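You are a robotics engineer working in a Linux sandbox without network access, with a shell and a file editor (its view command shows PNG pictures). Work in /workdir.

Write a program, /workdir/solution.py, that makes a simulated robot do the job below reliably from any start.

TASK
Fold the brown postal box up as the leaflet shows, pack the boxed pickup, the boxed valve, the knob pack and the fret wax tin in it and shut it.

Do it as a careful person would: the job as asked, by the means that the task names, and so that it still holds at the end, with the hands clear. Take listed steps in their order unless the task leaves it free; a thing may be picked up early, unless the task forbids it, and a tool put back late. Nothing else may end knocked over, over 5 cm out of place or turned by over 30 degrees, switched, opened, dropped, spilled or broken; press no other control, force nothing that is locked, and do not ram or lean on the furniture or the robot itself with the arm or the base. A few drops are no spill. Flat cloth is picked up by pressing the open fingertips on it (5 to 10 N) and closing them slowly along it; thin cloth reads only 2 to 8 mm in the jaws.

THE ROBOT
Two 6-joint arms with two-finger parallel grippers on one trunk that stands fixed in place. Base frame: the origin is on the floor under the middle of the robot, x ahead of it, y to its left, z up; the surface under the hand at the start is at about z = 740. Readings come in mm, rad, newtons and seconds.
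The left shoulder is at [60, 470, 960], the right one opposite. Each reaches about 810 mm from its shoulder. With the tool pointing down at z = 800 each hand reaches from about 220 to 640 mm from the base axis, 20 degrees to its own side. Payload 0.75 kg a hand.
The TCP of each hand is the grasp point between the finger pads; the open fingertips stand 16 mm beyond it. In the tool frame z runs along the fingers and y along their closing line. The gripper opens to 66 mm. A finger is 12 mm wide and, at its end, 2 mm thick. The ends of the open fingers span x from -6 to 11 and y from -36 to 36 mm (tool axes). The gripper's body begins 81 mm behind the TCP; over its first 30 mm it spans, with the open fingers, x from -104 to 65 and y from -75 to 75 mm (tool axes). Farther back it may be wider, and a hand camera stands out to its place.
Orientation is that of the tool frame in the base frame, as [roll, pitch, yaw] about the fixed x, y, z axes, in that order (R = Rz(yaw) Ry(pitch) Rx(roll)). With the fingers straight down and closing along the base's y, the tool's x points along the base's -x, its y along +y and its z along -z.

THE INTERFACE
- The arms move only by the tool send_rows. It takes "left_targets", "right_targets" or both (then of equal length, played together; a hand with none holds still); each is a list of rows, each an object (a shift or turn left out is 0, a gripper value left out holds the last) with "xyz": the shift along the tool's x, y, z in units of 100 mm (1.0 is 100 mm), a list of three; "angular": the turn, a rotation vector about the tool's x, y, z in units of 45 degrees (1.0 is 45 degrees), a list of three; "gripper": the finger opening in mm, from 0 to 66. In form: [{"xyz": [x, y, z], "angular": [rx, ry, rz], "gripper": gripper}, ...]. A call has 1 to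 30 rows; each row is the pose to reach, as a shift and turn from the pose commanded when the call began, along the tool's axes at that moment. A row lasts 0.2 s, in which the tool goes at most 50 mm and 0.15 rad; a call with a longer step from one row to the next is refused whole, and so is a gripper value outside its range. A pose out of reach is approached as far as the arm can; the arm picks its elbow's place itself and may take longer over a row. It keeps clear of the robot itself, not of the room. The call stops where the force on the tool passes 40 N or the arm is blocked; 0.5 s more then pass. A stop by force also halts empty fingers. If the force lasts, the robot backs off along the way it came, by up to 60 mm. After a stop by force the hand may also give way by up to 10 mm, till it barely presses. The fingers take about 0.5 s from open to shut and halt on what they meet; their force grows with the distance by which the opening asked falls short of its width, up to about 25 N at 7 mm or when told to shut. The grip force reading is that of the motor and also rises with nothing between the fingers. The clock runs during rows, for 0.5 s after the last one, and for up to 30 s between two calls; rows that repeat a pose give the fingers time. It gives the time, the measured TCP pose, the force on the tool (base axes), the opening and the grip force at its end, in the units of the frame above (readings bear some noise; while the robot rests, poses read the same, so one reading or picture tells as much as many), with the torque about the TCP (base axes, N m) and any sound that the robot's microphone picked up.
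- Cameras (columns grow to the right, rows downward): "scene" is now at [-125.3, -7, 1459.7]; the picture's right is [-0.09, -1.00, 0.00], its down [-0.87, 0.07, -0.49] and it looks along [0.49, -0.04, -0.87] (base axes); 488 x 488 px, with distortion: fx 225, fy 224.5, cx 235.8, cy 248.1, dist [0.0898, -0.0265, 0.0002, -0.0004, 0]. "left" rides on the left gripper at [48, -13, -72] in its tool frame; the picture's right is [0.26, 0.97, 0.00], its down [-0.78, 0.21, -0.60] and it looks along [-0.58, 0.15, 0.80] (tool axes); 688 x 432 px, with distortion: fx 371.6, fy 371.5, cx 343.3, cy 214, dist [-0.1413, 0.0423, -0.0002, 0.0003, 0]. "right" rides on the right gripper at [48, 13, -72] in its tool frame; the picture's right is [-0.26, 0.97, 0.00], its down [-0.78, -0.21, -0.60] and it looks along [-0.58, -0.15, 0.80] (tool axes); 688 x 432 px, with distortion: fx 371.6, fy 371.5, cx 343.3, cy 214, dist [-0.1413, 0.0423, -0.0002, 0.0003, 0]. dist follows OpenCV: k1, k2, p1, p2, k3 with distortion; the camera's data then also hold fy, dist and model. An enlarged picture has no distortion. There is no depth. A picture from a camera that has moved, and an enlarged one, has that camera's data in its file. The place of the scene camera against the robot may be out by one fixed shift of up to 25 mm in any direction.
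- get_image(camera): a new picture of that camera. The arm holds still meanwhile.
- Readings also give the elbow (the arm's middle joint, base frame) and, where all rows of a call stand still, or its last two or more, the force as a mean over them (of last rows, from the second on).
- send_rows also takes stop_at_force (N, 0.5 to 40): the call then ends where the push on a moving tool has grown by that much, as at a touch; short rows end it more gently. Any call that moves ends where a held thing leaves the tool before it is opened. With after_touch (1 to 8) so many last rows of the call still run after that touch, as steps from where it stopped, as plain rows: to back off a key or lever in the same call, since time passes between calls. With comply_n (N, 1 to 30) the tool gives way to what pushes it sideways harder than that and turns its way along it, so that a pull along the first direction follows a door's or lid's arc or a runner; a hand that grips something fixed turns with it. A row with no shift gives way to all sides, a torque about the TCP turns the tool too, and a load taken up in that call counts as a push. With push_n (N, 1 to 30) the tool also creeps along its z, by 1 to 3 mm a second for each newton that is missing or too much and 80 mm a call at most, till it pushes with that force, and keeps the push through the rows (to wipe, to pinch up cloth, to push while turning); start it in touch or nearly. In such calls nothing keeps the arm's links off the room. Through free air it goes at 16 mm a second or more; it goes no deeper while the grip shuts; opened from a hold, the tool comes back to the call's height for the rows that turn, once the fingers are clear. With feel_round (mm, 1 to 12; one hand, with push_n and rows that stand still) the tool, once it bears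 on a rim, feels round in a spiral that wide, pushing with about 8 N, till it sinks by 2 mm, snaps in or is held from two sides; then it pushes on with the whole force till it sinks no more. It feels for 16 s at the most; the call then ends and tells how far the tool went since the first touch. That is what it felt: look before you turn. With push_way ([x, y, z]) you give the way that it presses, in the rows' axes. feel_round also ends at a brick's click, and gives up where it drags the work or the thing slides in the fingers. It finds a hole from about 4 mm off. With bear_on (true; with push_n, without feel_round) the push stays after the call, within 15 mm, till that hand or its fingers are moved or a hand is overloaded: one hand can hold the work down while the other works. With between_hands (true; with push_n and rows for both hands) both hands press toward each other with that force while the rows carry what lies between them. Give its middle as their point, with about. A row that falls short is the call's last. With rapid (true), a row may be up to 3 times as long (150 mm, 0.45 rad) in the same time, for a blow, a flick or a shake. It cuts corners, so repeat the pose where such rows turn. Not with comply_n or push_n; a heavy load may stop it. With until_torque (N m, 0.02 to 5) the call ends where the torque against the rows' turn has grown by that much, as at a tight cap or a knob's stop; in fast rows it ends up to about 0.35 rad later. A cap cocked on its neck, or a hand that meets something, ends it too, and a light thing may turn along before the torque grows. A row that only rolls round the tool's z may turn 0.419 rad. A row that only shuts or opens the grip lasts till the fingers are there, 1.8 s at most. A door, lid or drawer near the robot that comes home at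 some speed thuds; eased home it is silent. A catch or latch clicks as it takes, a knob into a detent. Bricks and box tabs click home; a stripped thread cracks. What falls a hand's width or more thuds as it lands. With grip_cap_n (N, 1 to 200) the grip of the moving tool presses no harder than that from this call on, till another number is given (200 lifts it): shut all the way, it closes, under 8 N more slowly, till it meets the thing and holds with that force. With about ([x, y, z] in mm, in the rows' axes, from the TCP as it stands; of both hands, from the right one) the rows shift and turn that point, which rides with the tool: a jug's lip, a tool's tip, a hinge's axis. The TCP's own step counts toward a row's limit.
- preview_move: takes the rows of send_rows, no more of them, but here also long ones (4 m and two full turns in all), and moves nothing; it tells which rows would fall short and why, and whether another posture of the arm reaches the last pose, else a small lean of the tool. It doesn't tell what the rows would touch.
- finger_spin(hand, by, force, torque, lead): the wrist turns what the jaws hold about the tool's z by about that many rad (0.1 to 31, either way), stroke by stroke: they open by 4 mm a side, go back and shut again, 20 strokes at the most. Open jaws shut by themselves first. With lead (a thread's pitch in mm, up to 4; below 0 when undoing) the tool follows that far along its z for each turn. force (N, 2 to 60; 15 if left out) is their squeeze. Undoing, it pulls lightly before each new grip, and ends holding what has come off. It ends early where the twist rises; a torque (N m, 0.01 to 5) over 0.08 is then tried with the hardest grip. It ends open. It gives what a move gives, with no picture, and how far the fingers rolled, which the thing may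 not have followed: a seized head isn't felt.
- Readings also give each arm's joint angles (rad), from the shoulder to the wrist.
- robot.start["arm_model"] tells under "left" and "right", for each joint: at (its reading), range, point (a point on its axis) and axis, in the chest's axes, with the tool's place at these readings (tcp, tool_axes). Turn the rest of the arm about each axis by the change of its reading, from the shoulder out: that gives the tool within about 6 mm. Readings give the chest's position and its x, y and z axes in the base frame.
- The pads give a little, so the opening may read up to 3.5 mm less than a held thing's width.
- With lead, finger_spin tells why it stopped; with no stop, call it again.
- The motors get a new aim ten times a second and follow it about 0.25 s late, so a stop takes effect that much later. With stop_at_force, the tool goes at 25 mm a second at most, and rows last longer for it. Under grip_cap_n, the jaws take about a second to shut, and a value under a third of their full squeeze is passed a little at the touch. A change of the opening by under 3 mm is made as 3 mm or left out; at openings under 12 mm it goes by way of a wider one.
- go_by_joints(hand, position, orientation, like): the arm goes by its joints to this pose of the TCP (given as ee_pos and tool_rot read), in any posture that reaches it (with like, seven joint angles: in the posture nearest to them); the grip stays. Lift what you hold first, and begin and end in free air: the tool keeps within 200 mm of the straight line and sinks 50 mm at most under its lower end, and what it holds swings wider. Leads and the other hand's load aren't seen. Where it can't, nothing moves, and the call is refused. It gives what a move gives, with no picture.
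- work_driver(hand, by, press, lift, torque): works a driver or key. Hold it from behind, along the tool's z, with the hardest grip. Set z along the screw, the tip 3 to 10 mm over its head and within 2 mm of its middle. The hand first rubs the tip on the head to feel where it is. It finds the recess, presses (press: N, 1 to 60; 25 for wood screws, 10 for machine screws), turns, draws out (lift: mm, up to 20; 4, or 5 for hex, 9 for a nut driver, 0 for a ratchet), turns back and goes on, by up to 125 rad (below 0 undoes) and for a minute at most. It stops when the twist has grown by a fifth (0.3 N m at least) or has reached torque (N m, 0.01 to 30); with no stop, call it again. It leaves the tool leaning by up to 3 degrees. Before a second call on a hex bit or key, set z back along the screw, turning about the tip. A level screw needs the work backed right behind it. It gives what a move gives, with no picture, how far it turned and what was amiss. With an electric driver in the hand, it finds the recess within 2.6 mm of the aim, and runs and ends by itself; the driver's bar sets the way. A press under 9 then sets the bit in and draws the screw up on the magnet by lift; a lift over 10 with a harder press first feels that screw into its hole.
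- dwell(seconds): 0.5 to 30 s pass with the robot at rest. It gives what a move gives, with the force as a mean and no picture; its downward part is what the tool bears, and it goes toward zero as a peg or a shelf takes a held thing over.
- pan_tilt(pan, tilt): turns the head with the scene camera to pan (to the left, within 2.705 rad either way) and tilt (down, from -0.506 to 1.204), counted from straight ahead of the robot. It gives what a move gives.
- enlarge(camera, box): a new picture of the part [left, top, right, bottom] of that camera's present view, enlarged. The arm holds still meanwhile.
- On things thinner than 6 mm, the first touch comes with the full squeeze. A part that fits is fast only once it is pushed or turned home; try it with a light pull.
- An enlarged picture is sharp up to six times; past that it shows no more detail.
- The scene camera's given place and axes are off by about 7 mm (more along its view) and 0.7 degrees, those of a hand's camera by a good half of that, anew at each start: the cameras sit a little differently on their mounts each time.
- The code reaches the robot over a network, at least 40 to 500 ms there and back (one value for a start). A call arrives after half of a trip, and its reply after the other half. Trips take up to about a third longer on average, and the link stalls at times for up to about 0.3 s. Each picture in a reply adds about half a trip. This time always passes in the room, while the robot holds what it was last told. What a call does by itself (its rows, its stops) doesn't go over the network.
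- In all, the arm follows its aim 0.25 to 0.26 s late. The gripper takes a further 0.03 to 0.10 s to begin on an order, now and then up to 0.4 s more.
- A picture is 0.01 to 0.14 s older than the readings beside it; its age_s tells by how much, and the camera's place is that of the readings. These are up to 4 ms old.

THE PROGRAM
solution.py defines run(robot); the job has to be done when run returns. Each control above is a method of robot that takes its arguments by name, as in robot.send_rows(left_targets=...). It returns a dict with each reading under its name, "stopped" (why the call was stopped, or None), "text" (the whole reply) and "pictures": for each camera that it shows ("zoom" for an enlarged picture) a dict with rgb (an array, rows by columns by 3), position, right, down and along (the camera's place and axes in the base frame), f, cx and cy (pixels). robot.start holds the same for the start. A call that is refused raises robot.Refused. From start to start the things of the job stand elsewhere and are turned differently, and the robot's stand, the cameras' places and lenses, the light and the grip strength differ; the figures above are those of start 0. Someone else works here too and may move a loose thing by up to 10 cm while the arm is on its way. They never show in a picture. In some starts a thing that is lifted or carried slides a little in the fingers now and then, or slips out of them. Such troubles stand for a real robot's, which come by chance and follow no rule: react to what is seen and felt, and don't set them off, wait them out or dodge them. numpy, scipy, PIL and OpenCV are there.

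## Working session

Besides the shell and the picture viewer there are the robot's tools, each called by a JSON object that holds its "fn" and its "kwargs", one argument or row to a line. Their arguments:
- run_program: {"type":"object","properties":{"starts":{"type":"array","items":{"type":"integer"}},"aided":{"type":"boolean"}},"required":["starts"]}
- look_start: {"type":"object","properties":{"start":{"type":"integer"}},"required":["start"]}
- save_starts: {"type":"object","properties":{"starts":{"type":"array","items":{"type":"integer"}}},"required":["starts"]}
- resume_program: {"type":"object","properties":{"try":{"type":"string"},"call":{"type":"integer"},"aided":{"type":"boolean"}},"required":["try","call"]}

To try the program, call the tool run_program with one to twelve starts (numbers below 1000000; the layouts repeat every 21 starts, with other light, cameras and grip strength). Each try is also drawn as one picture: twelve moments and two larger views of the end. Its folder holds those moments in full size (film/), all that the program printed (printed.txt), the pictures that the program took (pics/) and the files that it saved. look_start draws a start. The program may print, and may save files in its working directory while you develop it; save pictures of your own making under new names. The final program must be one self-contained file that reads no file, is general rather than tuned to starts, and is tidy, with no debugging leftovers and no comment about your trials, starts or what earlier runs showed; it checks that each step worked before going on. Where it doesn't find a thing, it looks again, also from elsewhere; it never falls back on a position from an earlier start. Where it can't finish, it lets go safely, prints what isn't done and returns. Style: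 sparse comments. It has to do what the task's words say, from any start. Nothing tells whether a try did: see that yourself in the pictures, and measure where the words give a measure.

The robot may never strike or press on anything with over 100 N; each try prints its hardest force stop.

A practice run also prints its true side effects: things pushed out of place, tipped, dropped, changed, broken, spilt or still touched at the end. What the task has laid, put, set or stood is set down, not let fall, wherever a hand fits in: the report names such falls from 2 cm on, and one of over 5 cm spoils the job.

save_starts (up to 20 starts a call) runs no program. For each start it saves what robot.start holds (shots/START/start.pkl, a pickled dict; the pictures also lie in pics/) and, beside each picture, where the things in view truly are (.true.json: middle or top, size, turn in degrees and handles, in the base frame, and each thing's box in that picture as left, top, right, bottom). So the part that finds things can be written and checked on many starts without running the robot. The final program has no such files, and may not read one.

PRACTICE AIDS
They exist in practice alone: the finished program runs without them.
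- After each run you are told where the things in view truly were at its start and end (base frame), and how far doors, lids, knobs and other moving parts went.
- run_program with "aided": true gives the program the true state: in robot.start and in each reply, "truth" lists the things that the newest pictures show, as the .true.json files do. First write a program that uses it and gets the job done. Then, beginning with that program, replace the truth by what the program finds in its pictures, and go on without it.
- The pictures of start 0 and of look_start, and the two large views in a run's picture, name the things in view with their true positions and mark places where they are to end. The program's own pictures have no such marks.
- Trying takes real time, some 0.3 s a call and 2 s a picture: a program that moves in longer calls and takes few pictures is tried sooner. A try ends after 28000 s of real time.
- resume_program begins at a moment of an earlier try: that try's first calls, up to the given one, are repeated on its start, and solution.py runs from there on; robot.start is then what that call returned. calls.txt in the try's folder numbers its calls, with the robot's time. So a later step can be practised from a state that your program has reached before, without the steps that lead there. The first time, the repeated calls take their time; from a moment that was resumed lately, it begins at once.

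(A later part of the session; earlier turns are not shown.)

```bash
cd /workdir; cat src/p1_arm.py src/p2_things.py
```

```text
"""Fold the brown postal box as its leaflet shows, pack the four things into it and shut it.

The arms and the scene camera are first calibrated on the outline of the flat blank. One hand then
holds the blank down while the other folds, and each fold is measured before the next one begins.
Lengths are in mm, forces in N, angles of creases and of the hand in degrees.
"""
import copy
import re
from dataclasses import dataclass, field, replace
from functools import partial

import cv2
import numpy as np
from scipy.ndimage import map_coordinates
from scipy.spatial.transform import Rotation

HANDS = ('left', 'right')
TABLE = 740.0
UP = np.array([0.0, 0.0, 1.0])
DOWN = np.diag([-1.0, 1.0, -1.0])


class Failed(Exception):
    """A step did not work."""


def sind(a):
    return np.sin(np.radians(a))


def cosd(a):
    return np.cos(np.radians(a))


def unit(v):
    return v / np.linalg.norm(v, axis=-1, keepdims=True)


def rot(vector):
    return cv2.Rodrigues(np.array(vector, float))[0]


def turn_between(a, b):
    return Rotation.from_matrix(a.T @ b).as_rotvec()


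# ---------------------------------------------------------------- arms

JOINTS = [0, 1, 3, 4, 5, 6]
STIFFNESS = np.array([135.0, 300.0, 250.0, 60.0, 60.0, 14.0])
# Likely size of an arm's errors: joint zeros, shift and turn of its base, shift and turn of its camera.
ARM_ERRORS = np.repeat([0.03, 0.03, 6.0, 0.01, 4.0, 0.006], 3)


def joints(reply, hand):
    return np.array(reply[hand + '_joint angles'])[JOINTS]


@dataclass
class Pose:
    """The point `at` of the tool lies at `p` and pushes with `push`."""
    p: np.ndarray
    R: np.ndarray
    grip: float
    at: np.ndarray = (0.0, 0.0, 0.0)
    push: np.ndarray = (0.0, 0.0, 0.0)

    def __post_init__(self):
        self.p, self.at, self.push = (np.array(v, float) for v in (self.p, self.at, self.push))

    @property
    def tcp(self):
        return self.p - self.R @ self.at

    def but(self, shift=0.0, **changes):
        pose = replace(self, **changes)
        pose.p = pose.p + shift
        return pose

    def slack(self, shift=0.0, **changes):
        return self.but(shift, push=np.zeros(3), **changes)

    def toward(self, other, t):
        return Pose(self.p + (other.p - self.p) * t, self.R @ rot(turn_between(self.R, other.R) * t),
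                    self.grip + (other.grip - self.grip) * t, other.at, self.push + (other.push - self.push) * t)


class Chain:
    def __init__(self, model, chest, errors):
        points, tilt = np.array(model['point'])[JOINTS] + chest, rot(errors[9:12])
        shift = points[1] - tilt @ points[1] + errors[6:9]
        left, _, right = np.linalg.svd(np.array(model['tool_axes']).T)
        self.zero = np.array(model['at'])[JOINTS] - errors[:6]
        self.limits = np.array(model['range'])[JOINTS].T
        self.points = points @ tilt.T + shift
        self.axes = unit(np.array(model['axis'])[JOINTS]) @ tilt.T
        self.tcp = tilt @ (np.array(model['tcp']) + chest) + shift
        self.tool = tilt @ left @ right

    def links(self, q):
        R, t, points, axes = np.eye(3), np.zeros(3), [], []
        for axis, point, angle in zip(self.axes, self.points, q - self.zero):
            points.append(R @ point + t)
            axes.append(R @ axis)
            R = R @ rot(axis * angle)
            t = points[-1] - R @ point
        return R @ self.tcp + t, R @ self.tool, np.array(points), np.array(axes)

    def forward(self, q):
        return self.links(q)[:2]

    def jacobian(self, q):
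        p, R, points, axes = self.links(q)
        return p, R, np.hstack([np.cross(axes, p - points), axes]).T

    def inverse(self, p, R, q):
        weight = np.repeat([1.0, 200.0], 3)
        for _ in range(40):
            at, axes, J = self.jacobian(q)
            miss = np.r_[p - at, axes @ turn_between(axes, R)] * weight
            if miss @ miss < 1e-4:
                break
            J = J * weight[:, None]
            step = np.linalg.solve(J.T @ J + np.eye(6) * (1 + 0.02 * min(miss @ miss, 1e4)), J.T @ miss)
            q = np.clip(q + step * min(1, 0.5 / np.abs(step).max()), *self.limits)
        return q, np.linalg.norm(miss)


class Arm:
    """Turns true poses and pushes into commands, allowing for calibration, joint friction and softness."""

    def __init__(self, hand, start):
        self.hand, self.model, self.chest = hand, start['arm_model'][hand], np.array(start['chest position'])
        self.errors = np.zeros(len(ARM_ERRORS))
        self.read = self.true = Chain(self.model, self.chest, self.errors)
        self.q, self.lead = joints(start, hand), np.zeros(6)
        self.command = self.read.forward(self.q)
        self.pose = Pose(*self.command, 66.0)

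    def calibrate(self, errors):
        self.errors, self.true = errors, Chain(self.model, self.chest, errors)
        self.pose = Pose(*self.true.forward(self.q), self.pose.grip)

    def friction_band(self, q):
        p, _, points, axes = self.read.links(q)

        def lever(joint, point):
            return np.cross(point - points[joint], -UP) @ axes[joint] / 1000

        palm = (points[4] + p) / 2
        sag = np.array([0, 0, 0, -0.06 * lever(3, palm), -0.045 * lever(4, palm), 0])
        shoulder = 0.0205 + 0.07 * lever(1, points[2]) + 0.013 * lever(1, points[4])
        return sag - [0.0037, shoulder, 0.0137, 0.002, 0.0036, 0.006], sag + [0.0027, -0.0012, 0.001, 0.005, 0.0043, 0.003]

    def aim(self, pose):
        q, miss = self.true.inverse(pose.tcp, pose.R, self.q)
        if miss > 3:
            raise Failed(f'the {self.hand} hand cannot reach {pose.p.round()}')
        self.lead = np.clip(self.lead + 8 * (q - self.q), *self.friction_band(q))
        self.q, self.pose = q, pose
        torque = self.true.jacobian(q)[2].T @ np.r_[pose.push, np.cross(pose.R @ pose.at, pose.push)] / 1000
        return Pose(*self.read.forward(q + self.lead + torque / STIFFNESS), pose.grip)

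    def posture(self, pose):
        """Joint angles that reach a pose with the elbow up and the wrist unflipped, and the miss that remains."""
        way = pose.tcp - 200 * pose.R[:, 2] - self.true.points[1]
        waist = np.arctan2(way[1], way[0]) * np.sign(self.true.axes[0, 2])
        found = [self.true.inverse(pose.tcp, pose.R, np.array([waist, 0.5, 1.3, 0, 1.2, roll])) for roll in (0, 1.6, -1.6)]
        return min(found, key=lambda f: f[1] + abs(f[0][3]) + 5 * (f[0][4] < 0))

    def camera(self, given, q):
        (read_p, read_R), (p, R) = self.read.forward(q), self.true.forward(q)
        eye = p + R @ (read_R.T @ (given[0] - read_p) + self.errors[12:15])
        return eye, given[1] @ (R @ rot(self.errors[15:]) @ read_R.T).T


class Rig:
    def __init__(self, robot):
        self.robot, self.last, self.heard = robot, robot.start, []
        self.arms = {hand: Arm(hand, robot.start) for hand in HANDS}
        self.scene, self.scene_errors = None, np.zeros(6)

    def call(self, name, **arguments):
        try:
            reply = getattr(self.robot, name)(**arguments)
        except self.robot.Refused as refusal:
            raise Failed(f'{name} was refused: {refusal}') from refusal
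        if 'left_ee_pos' in reply:
            self.last = reply
        self.heard += re.findall('click|thud', ''.join(re.findall('heard:.*', reply['text'])))
        return reply

    def pose(self, hand):
        return self.arms[hand].pose

    def tip(self, hand):
        """Where the point of the tool that was last steered has got to."""
        p, R = self.arms[hand].true.forward(joints(self.last, hand))
        return p + R @ self.pose(hand).at

    def opening(self, hand):
        return self.last[hand + '_grip_width']

    def wait(self, seconds):
        self.call('dwell', seconds=seconds)

    def anchor(self, hand, p, R):
        """Command a pose outright: rows count from the commanded pose, which is unknown at first and after a stop."""
        self.call('go_by_joints', hand=hand, position=p.tolist(), like=list(self.last[hand + '_joint angles']),
                  orientation=Rotation.from_matrix(R).as_euler('xyz').tolist())
        self.arms[hand].command = p, R

    def settle(self, hand):
        arm = self.arms[hand]
        arm.q = joints(self.last, hand)
        arm.pose = arm.pose.slack(p=self.tip(hand), R=arm.true.forward(arm.q)[1])
        arm.lead = np.clip(arm.read.inverse(*arm.command, arm.q)[0] - arm.q, *arm.friction_band(arm.q))

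    def plan(self, ways, step, turn):
        rows = {hand: [Pose(*self.arms[hand].command, self.pose(hand).grip)] for hand in ways}
        for i in range(max(map(len, ways.values()))):
            legs = {}
            for hand, way in ways.items():
                now, goal = self.pose(hand), way[min(i, len(way) - 1)]
                legs[hand] = now.but(p=now.tcp + now.R @ goal.at, at=goal.at), goal
            for t in self.fractions(legs.values(), step, turn):
                hops = {hand: (rows[hand][-1], self.arms[hand].aim(a.toward(b, t))) for hand, (a, b) in legs.items()}
                for u in self.fractions(hops.values(), 48, 0.145):
                    for hand, (a, b) in hops.items():
                        rows[hand].append(a.toward(b, u))
        return {hand: row[1:] for hand, row in rows.items()}

    @staticmethod
    def fractions(legs, step, turn):
        count = max(max(1, np.linalg.norm(b.p - a.p) / step, np.linalg.norm(turn_between(a.R, b.R)) / turn,
                        np.linalg.norm(b.push - a.push) / 6) for a, b in legs)
        return np.linspace(0, 1, int(np.ceil(count - 1e-6)) + 1)[1:]

    def move(self, ways, step=25.0, turn=0.1, hold=0):
        """Take each hand in `ways` through its pose or list of poses, in rows of at most `step` mm and `turn` rad."""
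        before = copy.deepcopy(self.arms)
        try:
            rows = self.plan({hand: way if isinstance(way, list) else [way] for hand, way in ways.items()}, step, turn)
        except Failed:
            self.arms = before
            raise
        rows = {hand: row + row[-1:] * hold for hand, row in rows.items()}
        while any(rows.values()):
            targets = {}
            for hand, row in rows.items():
                p, R = self.arms[hand].command
                targets[hand + '_targets'] = [
                    {'xyz': (R.T @ (pose.p - p) / 100).tolist(), 'gripper': float(np.clip(pose.grip, 0, 66)),
                     'angular': (turn_between(R, pose.R) / (np.pi / 4)).tolist()} for pose in row[:30]]
            reply = self.call('send_rows', **targets)
            trouble = reply['stopped'] or ''.join(re.findall('.*out of reach.*', reply['text']))
            if trouble:
                self.regain()
                raise Failed(trouble)
            for hand, row in rows.items():
                self.arms[hand].command, rows[hand] = (row[:30][-1].p, row[:30][-1].R), row[30:]

    def regain(self):
        for hand, arm in self.arms.items():
            p, R = arm.read.forward(joints(self.last, hand))
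            self.anchor(hand, p + 8 * UP, R)
            self.settle(hand)

    def transit(self, goals, **options):
        """Swing to far poses by the joints."""
        ends = {}
        for hand, goal in goals.items():
            ends[hand], miss = self.arms[hand].posture(goal)
            if miss > 2:
                raise Failed(f'the {hand} hand cannot reach {goal.p.round()}')
        count = max(int(np.abs(q - self.arms[hand].q).max() / 0.07) + 2 for hand, q in ends.items())
        self.move({hand: [Pose(*self.arms[hand].true.forward(q), goal.grip)
                          for q in np.linspace(self.arms[hand].q, ends[hand], count)[1:-1]] + [goal]
                   for hand, goal in goals.items()}, step=36, turn=0.125, **options)

    def look(self, hand):
        view = View(self.call('get_image', camera=hand)['pictures'][hand], joints(self.last, hand))
        view.camera = self.arms[hand].camera(view.given, view.q)
        return view

    def overlook(self, points):
        """An enlarged scene picture that takes in these points."""
        pixels = self.scene.project(points, corrected(self.scene.given, self.scene_errors))
        middle, half = (pixels.min(0) + pixels.max(0)) / 2, np.ptp(pixels, axis=0).max() / 2
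        size = np.array(self.scene.labels.shape[::-1])
        half = np.clip(half, size.min() / 12, size.min() / 2)
        middle = np.clip(middle, half, size - half)
        box = np.r_[middle - half, middle + half].round().astype(int).tolist()
        view = View(self.call('enlarge', camera='scene', box=box)['pictures']['zoom'])
        view.camera = corrected(view.given, self.scene_errors)
        return view


# ---------------------------------------------------------------- things

CARD = 2.9
RIM_STEP = 3.0
SIDE, EAR, FRONT, ROLL, BACK, LID, FLAP = 96.6, 78.2, 81.6, 134.4, 81.7, 134.7, 287.5


@dataclass
class Part:
    """A slab with a convex outline. It lies `way` from the point `crease` of the fold that joins it to `parent`."""
    outline: list
    thick: float = CARD
    parent: object = None
    crease: tuple = (0, 0)
    way: tuple = (0, 1)

    def __post_init__(self):
        flat = np.c_[self.outline, np.zeros(len(self.outline))]
        self.corners, self.middle = np.vstack([flat, flat + self.thick * UP]), flat.mean(0) + self.thick / 2 * UP
        rim = []
        for a, b in zip(flat, np.roll(flat, -1, 0)):
            length, along = np.linalg.norm(b - a), unit(b - a)
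            out = np.cross(along, UP) * np.sign(np.cross(along, UP) @ (a - self.middle))
            rim += [(a + along * s + self.thick / 2 * UP, along, out) for s in np.arange(2.5, length - 2, RIM_STEP)]
        self.rim = np.array(rim).transpose(1, 0, 2)


def blank():
    """The panels in box axes: X across, away from the robot, Y toward the lid, Z up."""
    def whole(*half):
        return list(half) + [(-x, y) for x, y in half[::-1]]

    parts = {
        'base': Part(whole((SIDE, -FRONT), (SIDE, BACK))),
        'front': Part(whole((98, -FRONT), (98, -ROLL)), CARD, 'base', (0, -FRONT), (0, -1)),
        'top': Part(whole((94.5, -ROLL), (94.2, -141.4)), CARD, 'front', (0, -ROLL), (0, -1)),
        'inner': Part(whole((94.2, -141.4), (91.7, -193.4), (72, -193.4), (70, -196.3), (38, -196.3), (36, -193.4)),
                      CARD, 'top', (0, -141.4), (0, -1)),
        'back': Part(whole((99.3, BACK), (99.3, LID)), CARD, 'base', (0, BACK)),
        'lid': Part(whole((92.4, LID), (92.4, FLAP)), CARD, 'back', (0, LID)),
        'flap': Part(whole((87, FLAP), (75, 332.1)), CARD, 'lid', (0, FLAP))}
    side = np.array([(SIDE, -EAR), (149.7, -EAR), (149.7, EAR), (SIDE, EAR)])
    ear = np.array([(99.3, EAR), (148, EAR), (148, 118), (137, 138.3), (99.3, 138.3)])
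    wing = np.array([(92.4, 140.6), (100.3, 141.9), (109.6, 148.2), (118.9, 158.3), (127.9, 172.5), (136.6, 189.7),
                     (136.6, 263.2), (92.4, 280.4)])
    for sx in (-1, 1):
        parts['side', sx] = Part(side * (sx, 1), CARD, 'base', (sx * SIDE, 0), (sx, 0))
        parts['wing', sx] = Part(wing * (sx, 1), CARD, 'lid', (sx * 91.8, 0), (sx, 0))
        for sy in (-1, 1):
            parts['ear', sx, sy] = Part(ear * (sx, sy), CARD, ('side', sx), (0, sy * EAR), (0, sy))
    return parts


@dataclass
class Thing:
    name: str
    parts: dict
    tints: tuple
    grounds: tuple
    xy: np.ndarray = (450.0, 0.0)
    yaw: float = 0.0
    angles: dict = field(default_factory=dict)

    def __post_init__(self):
        self.xy = np.array(self.xy, float)
        self.origin, self.R = np.r_[self.xy, TABLE], rot(self.yaw * UP)
        self.R[:, 0] *= np.sign(self.R[0, 0])

    def but(self, angles=None, **changes):
        return replace(self, angles={**self.angles, **(angles or {})}, **changes)

    def p(self, x, y, z):
        return self.origin + self.d(x, y, z)

    def d(self, x, y, z):
        return self.R @ np.array([x, y, z], float)

    def local(self, p):
        return (p - self.origin) @ self.R

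    def placed(self):
        """For each part, the turn and shift from its flat place in the thing's axes to the base frame."""
        places = {None: (self.R, self.origin)}
        for name, part in self.parts.items():
            (R, t), (u, v), crease = places[part.parent], part.way, np.r_[part.crease, CARD / 2]
            fold = rot(np.radians(self.angles.get(name, 0)) * np.array([v, -u, 0]))
            places[name] = R @ fold, t + R @ (crease - fold @ crease)
        return {name: places[name] for name in self.parts}

    def corners(self):
        return [self.parts[name].corners @ R.T + t for name, (R, t) in self.placed().items()]


class Item(Thing):
    @property
    def size(self):
        return np.ptp(self.parts['body'].corners, axis=0)


class Box(Thing):
    @property
    def hands(self):
        """The hand at the front wall's end and the hand at the lid's end."""
        return ('right', 'left') if np.cos(self.yaw) > 0 else ('left', 'right')

    def spot(self, panel, angles, x, y, z=CARD / 2):
        R, t = self.but(angles).placed()[panel]
        return R @ np.array([x, y, z], float) + t

    def tool(self, spin, lean, tilt=0):
        """The hand's camera side bears `spin` from +Y toward +X; the wrist leans to it and tilts to the next quarter."""
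        M = self.R @ rot([0, 0, -np.radians(spin)]) @ rot([0, np.radians(tilt), 0]) @ rot([-np.radians(lean), 0, 0])
        return tool_axes(-M[:, 2], M[:, 1])


def tool_axes(z, x):
    return np.column_stack([x, np.cross(z, x), z])


def block(length, width, height):
    return {'body': Part(np.array([(1, 1), (-1, 1), (-1, -1), (1, -1)]) * (length / 2, width / 2), height)}


def disc(width, height):
    return {'body': Part([(width / 2 * cosd(a), width / 2 * sind(a)) for a in range(0, 360, 15)], height)}
```

```bash
cd /workdir; cat src/p3_see.py; cat src/dbg0.py
```

```text
# ---------------------------------------------------------------- sight

MAT, BROWN, GREY, YELLOW, ORANGE, TEAL, WHITE, UNSEEN = range(8)
# Red and green less blue, as parts of the three colours' sum.
TINTS = np.array([(-0.145, -0.065), (0.155, 0.09), (0, 0.01), (0.4, 0.32), (0.42, 0.16), (-0.15, 0.025)], np.float32)
CELL = 2.0
GRID = np.stack(np.meshgrid(np.arange(100, 950, CELL), np.arange(-720, 720, CELL), [TABLE]), -1)[:, :, 0]
SCENE_ERRORS = np.repeat([20.0, 0.015], 3)


def corrected(camera, errors):
    return camera[0] + errors[:3], camera[1] @ rot(errors[3:]).T


def sample(image, pixels, outside):
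    index = np.moveaxis(pixels[..., ::-1], -1, 0)
    return map_coordinates(image, index, order=int(image.dtype == np.float32), cval=outside)


def cells(points):
    return (points[..., :2] - GRID[0, 0, :2]) / CELL


def cast(points, eye):
    """Where the lines of sight through these points meet the table."""
    return eye + (points - eye) * (eye[2] - TABLE) / np.maximum(eye[2] - points[..., 2:], 10)


def raster(solids):
    image = np.zeros(GRID.shape[:2], np.uint8)
    for points in solids:
        cv2.fillConvexPoly(image, cv2.convexHull((cells(points) * 16).astype(np.int32)), 1, shift=4)
    return image


def shadow(thing, eye):
    return raster([cast(corners, eye) for corners in thing.corners()])


class View:
    """A picture sorted into colours. A camera is its place and a matrix with the rows right, down and along."""

    def __init__(self, picture, q=None):
        self.picture, self.q, self.f = picture, q, picture['f']
        self.camera = self.given = np.array(picture['position']), np.array([picture[k] for k in ('right', 'down', 'along')])
        rgb = cv2.GaussianBlur(picture['rgb'].astype(np.float32), (0, 0), 0.8)
        light = rgb.sum(-1)
        self.tint = (rgb[..., :2] - rgb[..., 2:]) / (light[..., None] + 30)
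        blue = (self.tint[..., 0] < -0.09) & (self.tint[..., 1] < -0.03) & (light > 120)
        mat_light = 250
        if blue.sum() > 2000:
            self.tint -= 0.6 * (np.median(self.tint[blue], 0) - TINTS[MAT])
            mat_light = np.median(light[blue])
        self.labels = ((self.tint[..., None, :] - TINTS) ** 2).sum(-1).argmin(-1).astype(np.uint8)
        self.labels[(self.labels == GREY) & (light > 1.35 * mat_light)] = WHITE
        self.labels[light < 0.3 * mat_light] = UNSEEN

    def project(self, points, camera):
        seen, lens = (points - camera[0]) @ camera[1].T, self.picture
        x, y = np.moveaxis(seen[..., :2] / np.maximum(seen[..., 2:], 1), -1, 0)
        k1, k2, p1, p2, k3 = lens.get('dist', np.zeros(5))
        r2 = np.minimum(x * x + y * y, 2.5)
        k = 1 + r2 * (k1 + r2 * (k2 + r2 * k3))
        x, y = x * k + 2 * p1 * x * y + p2 * (r2 + 2 * x * x), y * k + p1 * (r2 + 2 * y * y) + 2 * p2 * x * y
        pixels = np.stack([self.f * x + lens['cx'], lens.get('fy', self.f) * y + lens['cy']], -1)
        return np.where(seen[..., 2:] > 20, pixels, -1e3)

    def flat(self):
        """The colours as a map of the table."""
        return sample(self.labels, self.project(GRID, self.camera), UNSEEN)

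    def evidence(self, thing):
        flat = self.flat()
        return (flat == thing.tints[0]).astype(np.float32) - np.isin(flat, thing.grounds)


def search(view, thing, turns, within):
    """A score of up to 2, and the thing turned and moved to where its shape best covers its colour amid the ground's."""
    evidence, best = view.evidence(thing), (-np.inf, thing)
    for turn in turns:
        turned = thing.but(yaw=thing.yaw + np.radians(turn))
        inside = shadow(turned, view.camera[0])
        if not inside.any():
            continue
        around = cv2.dilate(inside, np.ones((15, 15), np.uint8)) - cv2.dilate(inside, np.ones((3, 3), np.uint8))
        x, y, w, h = cv2.boundingRect(inside + around)
        pattern = (inside / inside.sum() - around / around.sum())[y:y + h, x:x + w].astype(np.float32)
        corner = np.maximum(np.array([x, y]) - int(within / CELL), 0)
        part = evidence[corner[1]:y + h + int(within / CELL), corner[0]:x + w + int(within / CELL)]
        _, score, _, at = cv2.minMaxLoc(cv2.matchTemplate(part, pattern, cv2.TM_CCORR))
        if score > best[0]:
            best = score, turned.but(xy=thing.xy + (corner + at - (x, y)) * CELL)
    return best


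def outline(thing, eye):
    """Points of the thing's outline as seen from the eye: part, place on it, place, direction and outward normal."""
    found = []
    for index, (name, (R, t)) in enumerate(thing.placed().items()):
        part = thing.parts[name]
        (points, along, out), local_eye = part.rim, (eye - t) @ R
        sight = points - local_eye
        points = points - np.outer(np.sign(sight[:, 2] * (sight * out).sum(1)), UP * part.thick / 2)
        normal = unit(np.cross(points - local_eye, along))
        normal *= np.sign(((points - part.middle) * normal).sum(1, keepdims=True))
        found.append((np.full(len(points), index), points, points @ R.T + t, along @ R.T, normal @ R.T))
    found = [np.concatenate(column) for column in zip(*found)]
    bare = sample(shadow(thing, eye), cells(cast(found[2] + 3.5 * found[4], eye)), 1) == 0
    return [column[bare] for column in found]


def edges(view, camera, thing, reach):
    """Pair outline points with colour edges up to `reach` pixels off; an edge is given as its plane of sight."""
    eye, axes = camera
    index, local, points, along, normal = outline(thing, eye)
    pixel = normal * np.linalg.norm(points - eye, axis=1, keepdims=True) / view.f
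    offsets = np.arange(-reach - 4, reach + 4.1, 0.5)
    pixels = view.project(points[:, None] + pixel[:, None] * offsets[:, None], camera)
    labels = sample(view.labels, pixels, UNSEEN)
    tint = np.stack([sample(view.tint[..., i], pixels, 0) for i in (0, 1)], -1)
    change = np.maximum(((tint[:, 7:-9] - tint[:, 9:-7]) * unit(tint[:, :-16] - tint[:, 16:] + 1e-6)).sum(-1), 0)
    offsets = offsets[8:-8]
    fitting = np.isin(labels[:, :-16], thing.tints) & np.isin(labels[:, 16:], thing.grounds)
    merit = change * fitting / (1 + (offsets / reach) ** 2)
    near = np.clip(merit.argmax(1)[:, None] + np.arange(-4, 5), 0, len(offsets) - 1)
    weight = np.take_along_axis(change, near, 1) ** 2 + 1e-12
    seen = points + pixel * ((weight * offsets[near]).sum(1) / weight.sum(1))[:, None]
    good = merit.max(1) > 0.008
    return index[good], local[good], view.f * unit(np.cross(seen - eye, along))[good] @ axes.T


def adjust(model, views, spread, reaches, x=None):
    """Fit x, where model(x) gives a thing and the views' cameras, to the edges. Gives x, its deviation and the misses."""
    def misses(x):
        thing, cameras = model(x)
        R, t = map(np.array, zip(*thing.placed().values()))
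        sights = [(np.einsum('nij,nj->ni', R[index], local) + t[index] - eye) @ axes.T
                  for (index, local, _), (eye, axes) in zip(pairs, cameras)]
        return np.concatenate([(unit(sight) * pair[2]).sum(1) for sight, pair in zip(sights, pairs)])

    x = np.zeros(len(spread)) if x is None else x
    for reach in reaches:
        thing, cameras = model(x)
        pairs = [edges(view, camera, thing, reach) for view, camera in zip(views, cameras)]
        miss, scale = misses(x), max(0.6, reach / 5)
        J = np.stack([(misses(x + step) - miss) / step.sum() for step in np.diag(spread * 1e-3)], 1)
        step = np.zeros(len(x))
        for _ in range(8):
            weight = 1 / (1 + ((miss + J @ step) / scale) ** 2) ** 1.5 / scale ** 2 / 6
            H = J.T @ (J * weight[:, None]) + np.diag(spread ** -2.0)
            step = -np.linalg.solve(H, J.T @ (weight * miss) + x / spread ** 2)
        x = x + step
    return x, np.sqrt(np.diag(np.linalg.inv(H))), np.abs(misses(x))


def fit(views, thing, creases=(), reaches=(12, 8, 5, 3, 3)):
    """The thing as seen with these creases free, and the deviation of its place."""
    def model(x):
        angles = {crease: thing.angles.get(crease, 0) + turn for crease, turn in zip(creases, x[3:])}
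        return thing.but(angles, xy=thing.xy + x[:2], yaw=thing.yaw + x[2]), [view.camera for view in views]

    x, deviation, _ = adjust(model, views, np.r_[10, 10, 0.1, [6] * len(creases)], reaches)
    return model(x)[0], deviation[:2].max()


def best_angle(views, box, crease, angles):
    """The angle of a crease at which the box covers most card and least mat; in doubt, the one expected."""
    maps = [(view.evidence(box), view.camera[0]) for view in views]

    def cover(angle):
        folded = box.but({crease: angle})
        covered = sum((evidence * shadow(folded, eye)).sum() for evidence, eye in maps)
        return covered - abs(angle - box.angles.get(crease, 0))

    return max([box.angles.get(crease, 0), *angles], key=cover)


def calibrate(rig, box, scene, views):
    """Fit the errors of the scene camera and both arms to pictures of the flat blank; gives the blank and the fit's share."""
    def model(x):
        rig.scene_errors = x[3:9]
        for arm, errors in zip(rig.arms.values(), x[9:].reshape(2, -1)):
            arm.calibrate(errors)
        cameras = [rig.arms[hand].camera(view.given, view.q) for hand, view in used]
        return box.but(xy=box.xy + x[:2], yaw=box.yaw + x[2]), [corrected(scene.given, x[3:9])] + cameras

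    spread, x = np.r_[50, 50, 0.1, SCENE_ERRORS, ARM_ERRORS, ARM_ERRORS], None
    for count, reaches in ((1, (90, 70, 50, 35, 25)), (3, (50, 35, 25, 15, 10)), (None, (30, 20, 12, 8, 5, 4, 3))):
        used = [(hand, view) for hand in HANDS for view in views[hand][:count]]
        x, _, miss = adjust(model, [scene] + [view for _, view in used], spread, reaches, x)
    return model(x)[0], np.mean(miss < 1)

SHORT={'left side':'Ls','right side':'Rs','left front ear':'Lfe','right front ear':'Rfe','left back ear':'Lbe','right back ear':'Rbe','front wall':'fw','wall top':'wt','inner wall':'iw','back wall':'bw','lid':'lid','left lid wing':'Lw','right lid wing':'Rw','lid flap':'fl'}
def truth(r): return {t['name'].replace('brown postal box ',''):t for t in r.get('truth',[])}
def true_box(th):
    b=th['brown postal box']; loc={'left side':(-96.6,0),'right side':(96.6,0),'front wall':(0,-81.6),'back wall':(0,81.7)}
    if all(abs(th[k]['now'])<2 for k in('back wall','lid') if k in th): loc.update({'lid':(0,134.7),'lid flap':(0,287.5),'left lid wing':(-91.8,211.4),'right lid wing':(91.8,211.4)})
    A=np.array([(0,0)]+[v for k,v in loc.items() if k in th]); Z=np.array([b['centre'][:2]]+[th[k]['pivot'][:2] for k in loc if k in th])
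    a,z=(A-A.mean(0))@[1,1j],(Z-Z.mean(0))@[1,1j]; yaw=np.angle((z*a.conj()).sum()) if len(A)>1 else np.radians(b['yaw']); s=1 if np.cos(yaw)>0 else -1
    names={'front wall':'front','wall top':'top','inner wall':'inner','back wall':'back','lid':'lid','lid flap':'flap'}
    for n,sx in (('left',-s),('right',s)): names.update({n+' side':('side',sx),n+' lid wing':('wing',sx),n+' front ear':('ear',sx,-1),n+' back ear':('ear',sx,1)})
    return Box('box',blank(),(BROWN,),(MAT,),Z.mean(0)-rot([0,0,yaw])[:2,:2]@A.mean(0),yaw,{v:th[k]['now'] for k,v in names.items() if k in th})
def nm(k): return k if isinstance(k,str) else k[0][0]+''.join('-+'[s>0] for s in k[1:])
```

```bash
cd /workdir; cat src/p4_job.py
```

```text
# ---------------------------------------------------------------- the job

WORK_X, WORK_Y = 418.0, 28.0
TRIES = 4
# Place in box axes, spin, lean and tilt, for a hand whose shoulder lies toward +Y.
CALIBRATION_POSES = [
    (-40, 60, 260, -90, -15, 15), (-130, 100, 220, -105, -10, 60), (-40, -90, 220, -120, -20, 40),
    (-90, 120, 100, -120, 10, -30), (0, -80, 130, 0, 30, 0), (-100, 250, 100, 0, 0, -20), (30, 270, 100, 45, -10, 10),
    (-40, 240, 130, 0, 20, 60), (30, 320, 80, -30, 50, 20), (-30, 320, 100, -90, -10, 50)]
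# Corners of the gripper's rail and of the brackets on it, in tool axes.
HULL = np.array([(x, y, z) for xs, ys, zs in (((-28, 28), (-77, 77), (-81, -125)), ((-111,), (-22, 22), (-94, -150)),
                                              ((66,), (-24, 24), (-68, -95))) for x in xs for y in ys for z in zs], float)
GRASP_LEAN = 22
TRAY = {'front': 90, 'top': 90, 'inner': 90, **{('side', sx): 90 for sx in (-1, 1)},
        **{('ear', sx, sy): 90 for sx in (-1, 1) for sy in (-1, 1)}}


def goods():
    return [Item(name, parts, tints, (MAT, BROWN)) for name, parts, tints in (
        ('boxed pickup', block(90, 36, 24), (TEAL,)), ('boxed valve', block(75, 28, 26), (ORANGE,)),
        ('knob pack', block(60, 42, 22), (WHITE, GREY)), ('fret wax tin', disc(48, 21), (YELLOW,)))]


def one_finger(p, R, side, gap):
    """The inner edge of the tip of the open finger that lies toward `side` is at p."""
    return Pose(p, R, gap, (np.clip(2 - 30 * R[2, 0], -4, 8), np.sign(R[:, 1] @ side) * gap / 2, 16))


def shut_tip(p, R):
    return Pose(p, R, 0, (2, -2 * np.sign(R[2, 1]), 16))


def pinch(p, R, gap):
    return Pose(p, R, gap, (2, 0, 9))


def grasp(xy, bearing, lean, side, gap):
    """The wrist leans toward `bearing` and the fingers close across it."""
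    toward = np.array([cosd(bearing), sind(bearing), 0])
    R = tool_axes(-UP * cosd(lean) - toward * sind(lean), side * (toward * cosd(lean) - UP * sind(lean)))
    return Pose(np.r_[xy, TABLE + 9], R, gap, (2, 0, 16))


def bearing_of(v):
    return np.degrees(np.arctan2(v[1], v[0]))


def distances(blocked):
    return cv2.distanceTransform((blocked == 0).astype(np.uint8), cv2.DIST_L2, 5) * np.float32(CELL)


class Bench(Rig):
    """Looking, and the moves that all steps share."""

    def __init__(self, robot):
        super().__init__(robot)
        self.box = Box('postal box', blank(), (BROWN,), (MAT,))
        self.items = {item.name: item for item in goods()}
        self.packed, self.locked, self.pinned = [], (), None
        self.mat = self.headroom = None

    def above(self, pose, height):
        return pose.slack(max(0, TABLE + height - pose.p[2]) * UP)

    def rise(self, hand, height):
        pose = self.pose(hand)
        if self.pinned and self.pinned[0] == hand:
            self.pinned = None
        return ([pose.slack(), pose.slack(4 * UP)] if pose.push.any() else []) + [self.above(pose, height)]

    def reach(self, hand, pose, height=100):
        """Go up, across and down."""
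        self.move({hand: self.rise(hand, height) + [self.above(pose, height)]})
        self.move({hand: pose})

    def swing(self, hand, pose, height=120):
        self.move({hand: self.rise(hand, height)})
        self.transit({hand: pose}, hold=1)

    def is_aside(self, hand):
        return abs(self.pose(hand).p[1]) > 400 and self.pose(hand).p[2] > TABLE + 200

    def aside(self, *hands):
        for hand in hands or HANDS:
            if not self.is_aside(hand):
                self.swing(hand, self.aside_pose(hand))

    @staticmethod
    def aside_pose(hand):
        return Pose((330, 430 if hand == 'left' else -430, TABLE + 240), DOWN, 66)

    def park(self, hand):
        end = 1 if hand == self.box.hands[1] else -1
        pose = Pose(self.box.p(0, end * 210, 130), self.box.tool(-90, 0, end * 15), self.pose(hand).grip)
        if self.is_aside(hand):
            self.transit({hand: pose})
        elif np.linalg.norm(self.pose(hand).tcp - pose.tcp) > 30:
            self.reach(hand, pose)

    def withdraw(self):
        """Let go and back away along the fingers."""
        for hand in HANDS:
            pose = self.pose(hand).slack()
            if pose.p[2] < TABLE + 230:
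                loose = pose.but(grip=min(66, max(pose.grip, self.opening(hand) + 10)))
                away = loose.but(-50 * pose.R[:, 2])
                self.move({hand: [pose, loose, loose, loose, away, self.above(away, 130)]}, step=15)
        self.pinned = None

    def survey(self):
        """A picture of the whole table with the arms out of the way."""
        self.aside()
        return self.overlook(np.array([(x, y, TABLE) for x in (240, 740) for y in (-590, 540)]))

    def see_box(self, expected=None, doubts=None, hand=None):
        """Find the box again. `expected` has new angles of creases, `doubts` other angles that they may have."""
        box = self.box.but(expected)
        corners = np.vstack(box.corners())
        views = [self.overlook(np.vstack([corners - (60, 60, 0), corners + (60, 60, 0)]))]
        if not self.pinned and not doubts:
            near, far = search(views[0], box, (-3, 0, 3), 10), search(views[0], box, range(-40, 41, 4), 130)
            box = far[1] if far[0] > near[0] + 0.15 else box
        if hand:
            views.append(self.look(hand))
        for crease, angles in (doubts or {}).items():
            box = box.but({crease: best_angle(views, box, crease, angles)})
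        self.box, deviation = fit(views, box, [crease for crease in box.angles if crease not in self.locked])
        if deviation > 3:
            raise Failed('the box is not seen well')
        return self.box

    def inspect(self, hand, crease, angles, y=None):
        """Measure a crease from above with a hand's camera."""
        end = 1 if hand == self.box.hands[1] else -1
        self.reach(hand, Pose(self.box.p(0, end * 55 if y is None else y, 170), self.box.tool(90 - 90 * end, 0), 66))
        return self.see_box(doubts={crease: angles}, hand=hand).angles[crease]

    def pin(self, hand, x, y, z=3, tilt=None, force=10):
        """Hold the box down with shut fingers."""
        if self.pinned == (hand, x, y):
            return
        for other in sorted(HANDS, key=lambda h: self.pose(h).push.any()):
            self.park(other)
        for _ in range(TRIES):
            self.square_up()
            box = self.box
            pose = shut_tip(box.p(x, y, z), box.tool(-90, 0, tilt or (43 if hand == box.hands[1] else -40)))
            self.reach(hand, pose.but(8 * UP))
            if np.linalg.norm(self.see_box().p(x, y, z) - pose.p) < 6:
                self.move({hand: [pose, pose.but(push=-force * UP)]}, step=3, hold=1)
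                self.pinned = hand, x, y
                self.see_box()
                return
            self.park(hand)
        raise Failed('the box does not keep its place')

    def work_place(self):
        way = np.sign(np.cos(self.box.yaw))
        return self.box.but(xy=(WORK_X, -way * WORK_Y), yaw=np.pi * round(self.box.yaw / np.pi))

    def square_up(self):
        """Bring the box to where both hands can work on it."""
        for _ in range(TRIES):
            box, goal = self.see_box(), self.work_place()
            slack = 22 if box.angles else 9
            if np.abs(box.xy - goal.xy).max() < slack and abs(box.yaw - goal.yaw) < slack / 200:
                return
            self.clear_way()
            self.drag(self.work_place())
        raise Failed('the box does not come to the working place')

    def drag(self, goal):
        box = self.box
        spots = {hand: (np.clip(goal.xy[0] - box.p(0, y, 0)[0], -60, 60), y, 3) for hand, y in zip(box.hands, (-20, 210))}
        axes = dict(zip(box.hands, (goal.tool(-90, 0, -30), goal.tool(-90, 0, 30))))
        starts = {hand: shut_tip(box.p(*spots[hand]), axes[hand]) for hand in spots}
        self.transit({hand: pose.but(100 * UP) for hand, pose in starts.items()})
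        self.move({hand: pose.but(10 * UP) for hand, pose in starts.items()})
        if np.linalg.norm(self.see_box().xy - box.xy) < 12:
            self.move({hand: [pose, pose.but(push=-6 * UP)] for hand, pose in starts.items()}, step=3, hold=1)
            ways = {hand: [] for hand in spots}
            for t in np.linspace(0.2, 1, 5):
                turned = box.but(yaw=box.yaw + (goal.yaw - box.yaw) * t)
                middle = box.p(0, 70, 0) * (1 - t) + goal.p(0, 70, 0) * t
                for hand, (x, y, z) in spots.items():
                    ways[hand].append(starts[hand].but(p=middle + turned.d(x, y - 70, z), push=-6 * UP))
            for hand, way in ways.items():
                way.append(way[-1].but(4 * unit(way[-1].p - starts[hand].p)))
            self.move(ways, step=8, hold=1)
            self.box = goal
        self.move({hand: self.rise(hand, 100) for hand in HANDS})
        for hand in HANDS:
            self.park(hand)

    def prepare(self):
        self.call('pan_tilt', pan=0, tilt=0.9)
        for hand in HANDS:
            self.arms[hand].calibrate(np.zeros(len(ARM_ERRORS)))
            self.anchor(hand, self.aside_pose(hand).p, DOWN)
            self.settle(hand)
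        self.scene, self.scene_errors = View(self.call('get_image', camera='scene')['pictures']['scene']), np.zeros(6)
        score, self.box = search(self.survey(), self.box.but(xy=(450, 0)), range(0, 360, 4), 400)
        if score < 0.9:
            raise Failed('the flat box is not seen')
        before, views = self.see_box(), {hand: [] for hand in HANDS}
        for hand, yaw in zip(HANDS, (0, np.pi)):
            frame = self.box.but(xy=(WORK_X, 0), yaw=yaw)
            for pose in CALIBRATION_POSES:
                self.transit({hand: Pose(frame.p(*pose[:3]), frame.tool(*pose[3:]), 66)}, hold=2)
                views[hand].append(self.look(hand))
            self.transit({hand: self.aside_pose(hand)})
        if np.linalg.norm(self.see_box().p(0, 200, 0) - before.p(0, 200, 0)) > 4:
            raise Failed('the box was moved during the calibration')
        self.box, share = calibrate(self, self.box, self.overlook(np.vstack(self.box.corners())), views)
        if share < 0.8:
            raise Failed('the pictures of the flat box do not agree')
        off_mat = (self.survey().flat() != MAT).astype(np.uint8)
        off_mat[(GRID[..., 0] < 600) & (abs(GRID[..., 1]) < 500)] = 0
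        self.headroom = distances(cv2.morphologyEx(off_mat, cv2.MORPH_OPEN, np.ones((40, 40), np.uint8)))


class Packer(Bench):
    """Finding, moving and packing the four things."""

    def find(self, view, name, within=900):
        item = self.items[name]
        score, item = search(view, item, range(0, 180, 10), within)
        score, item = search(view, item, (-5, 0, 5), 30)
        if score < 0.9:
            return None
        self.items[name] = fit([view], item, reaches=(6, 4, 3))[0]
        return self.items[name]

    def find_anywhere(self, name):
        view = self.survey()
        self.mat = view.flat() == MAT
        if self.find(view, name):
            return self.items[name]
        for hand, way in zip(HANDS, (1, -1)):
            for y in (400, 220, 20):
                self.swing(hand, grasp((360, way * y), 180, 0, 1, 66).but(230 * UP))
                if self.find(self.look(hand), name):
                    return self.items[name]
            self.aside(hand)
        raise Failed(f'the {name} is not seen')

    def strain(self, hand, pose):
        """How awkward a pose is: joints near their ends, the gripper near the robot's stand, the leaflet or a wall."""
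        q, miss = self.arms[hand].posture(pose)
        hull = pose.tcp + HULL @ pose.R.T
        stand = np.maximum(hull[:, 0] - 182, hull[:, 2] - 833).min()
        excess = (100 * (q[1] - 1.08), 100 * (0.55 - q[2]), 40 * (abs(q[5]) - 2.5), 40 * (0.35 - abs(q[4])), 30 - stand,
                  (25 - sample(self.headroom, cells(hull), 0).min()) / 3)
        return 10 * miss + np.maximum(excess, 0).sum() + abs(q[5]) / 2

    def plan_carry(self, hand, item, xy, bearing):
        """The strain, the grasp and the pose that sets the thing down, for the easiest way to carry it."""
        length, width, _ = item.size
        others = distances(raster([other.corners()[0] for other in self.items.values() if other.name != item.name]))
        ways = []
        for side in (1, -1):
            end = grasp(xy, bearing, GRASP_LEAN, side, 0)
            end_strain = self.strain(hand, end)
            for turn in range(0, 360, 180 if length > width + 5 else 30):
                start = grasp(item.xy, np.degrees(item.yaw) + turn, GRASP_LEAN, side, min(66, width + 20))
                room = sample(others, cells(start.p + np.outer((-1, 1), start.R[:, 1]) * (start.grip / 2 + 4)), 0).min()
                strain = self.strain(hand, start) + self.strain(hand, self.hover(start)) / 2 + end_strain
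                ways.append((strain + max(0, 14 - room) / 2, start, end))
        return min(ways, key=lambda way: way[0])

    @staticmethod
    def hover(pose):
        return pose.but(pose.R @ (20, 0, -60) + 40 * UP, grip=66)

    def nearer_hand(self, p):
        return 'left' if p[1] > 0 else 'right'

    def aim_at(self, hand, name, pose):
        """Look at a thing from over `pose`; true if it lies where it was thought to."""
        before = self.items[name]
        self.swing(hand, self.hover(pose))
        item = self.find(self.look(hand), name, 130)
        return item is not None and np.linalg.norm(item.xy - before.xy) < 25

    def slide(self, hand, name):
        """Draw a thing toward the shoulder with a fingertip."""
        item = self.items[name]
        way = unit(self.arms[hand].true.points[1, :2] - item.xy)
        pose = min((grasp(item.xy, bearing_of(way) + turn, 36, side, 0) for side in (1, -1) for turn in (-25, 0, 25)),
                   key=lambda pose: self.strain(hand, pose))
        if self.aim_at(hand, name, pose):
            pose = pose.but(p=self.items[name].p(0, 0, item.size[2] + 2))
            pressed = pose.but(push=-5 * UP)
            self.move({hand: pose.but(15 * UP)})
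            self.move({hand: [pose, pressed, pressed.but(np.r_[110 * way, 0])]}, step=6, hold=1)

    def carry(self, hand, name, goal, height):
        """Take a thing to the place and bearing that goal() gives; true if it was set down there."""
        if not self.aim_at(hand, name, self.plan_carry(hand, self.items[name], *goal())[1]):
            return False
        xy, bearing = goal()
        strain, start, end = self.plan_carry(hand, self.items[name], xy, bearing)
        if strain > 25 or np.linalg.norm(turn_between(self.pose(hand).R, start.R)) > 0.7:
            return False
        self.move({hand: start.but(-40 * start.R[:, 2])})
        self.move({hand: start}, step=10)
        start = start.but(grip=0)
        self.move({hand: start}, hold=4)
        self.move({hand: start.but(8 * UP)}, step=4)
        width = self.opening(hand)
        if width < 15:
            raise Failed(f'the {name} is not in the fingers')
        self.move({hand: start.but(height * UP)})
        self.transit({hand: end.but(height * UP)})
        if self.opening(hand) < 15:
            raise Failed(f'the {name} has slipped out')
        xy, bearing = goal()
        end = end.but(p=np.r_[xy, end.p[2] + 2])
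        self.move({hand: end.but(height * UP)})
        self.move({hand: [end.but(25 * UP), end]}, step=8, hold=1)
        end = end.but(grip=self.opening(hand) + 6)
        self.move({hand: end}, hold=2)
        self.move({hand: [end.but(-25 * end.R[:, 2]), end.but(50 * UP - 25 * end.R[:, 2])]}, step=12)
        self.items[name] = self.items[name].but(xy=xy, yaw=np.radians(bearing))
        return True

    def needed_room(self):
        """The part of the table that the box and the hands that fold it take up."""
        goal = self.work_place()
        flat = [np.vstack(replace(box, angles={}).corners()) for box in (self.box, goal)]
        strip = np.array([goal.p(x, y, 0) for x in (-25, 35) for y in (-275, 400)])
        return distances(raster([np.vstack(flat), strip])) < 25

    def parking(self, hand, item):
        shoulder = self.arms[hand].true.points[1, :2]
        own = distances(shadow(item, self.scene.camera[0])) < 12
        free = (self.mat | own | (raster(self.box.corners()) > 0)).astype(np.uint8)
        free = cv2.morphologyEx(free, cv2.MORPH_CLOSE, np.ones((5, 5), np.uint8))
        radius, reach = np.hypot(*item.size[:2]) / 2, np.linalg.norm(GRID[..., :2] - shoulder, axis=-1)
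        lack = (np.maximum(radius + 10 - distances(self.needed_room()), 0) + np.maximum(52 - distances(free == 0), 0)
                + np.maximum(abs(reach - 440) - 130, 0))
        xy = GRID[..., :2].reshape(-1, 2)[np.argmin(30 * lack + np.linalg.norm(GRID[..., :2] - item.xy, axis=-1))]
        return xy, bearing_of(shoulder - xy)

    def set_aside(self, name):
        """Move a thing to a free place within easy reach."""
        item = self.items[name]
        hand = self.nearer_hand(item.xy)
        place = self.parking(hand, item)
        if self.plan_carry(hand, item, *place)[0] > 20:
            self.slide(hand, name)
        else:
            self.carry(hand, name, lambda: place, 75 if self.box.angles else 40)

    def clear_way(self):
        names = [name for name in self.items if name not in self.packed]
        for _ in range(4 * TRIES):
            view = self.survey()
            self.mat = view.flat() == MAT
            self.see_box()
            items, room = [self.find(view, name) or self.find_anywhere(name) for name in names], self.needed_room()
            in_the_way = [item for item in items if (raster(item.corners()) & room).any()]
            if not in_the_way:
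                return
            self.set_aside(in_the_way[0].name)
        raise Failed('things are still in the way')

    def place_in_box(self, name):
        """Where a thing goes: the lid's hand, which has farther to reach, fills the nearer part."""
        places = {'right': ((48, 10), (4, 20), (-44, 35), (-43, -27)), 'left': ((-48, 10), (-4, 10), (44, -22), (43, 42))}
        return self.box.p(*places[self.box.hands[0]][list(self.items).index(name)], 0)[:2]

    def is_inside(self, item):
        x, y, _ = self.box.local(item.corners()[0]).T
        return abs(x).max() < 86 and y.min() > -62 and y.max() < 80

    def pack(self, name):
        for _ in range(TRIES):
            item = self.find_anywhere(name)
            hand = self.nearer_hand(item.xy)

            def goal():
                return self.place_in_box(name), bearing_of(self.box.d(0, 1 if hand == self.box.hands[1] else -1, 0))

            self.see_box()
            if self.is_inside(item):
                self.packed.append(name)
                return
            if self.plan_carry(hand, item, *goal())[0] > 20:
                self.set_aside(name)
            else:
                self.carry(hand, name, goal, 75)
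        raise Failed(f'the {name} is not in the box')
```

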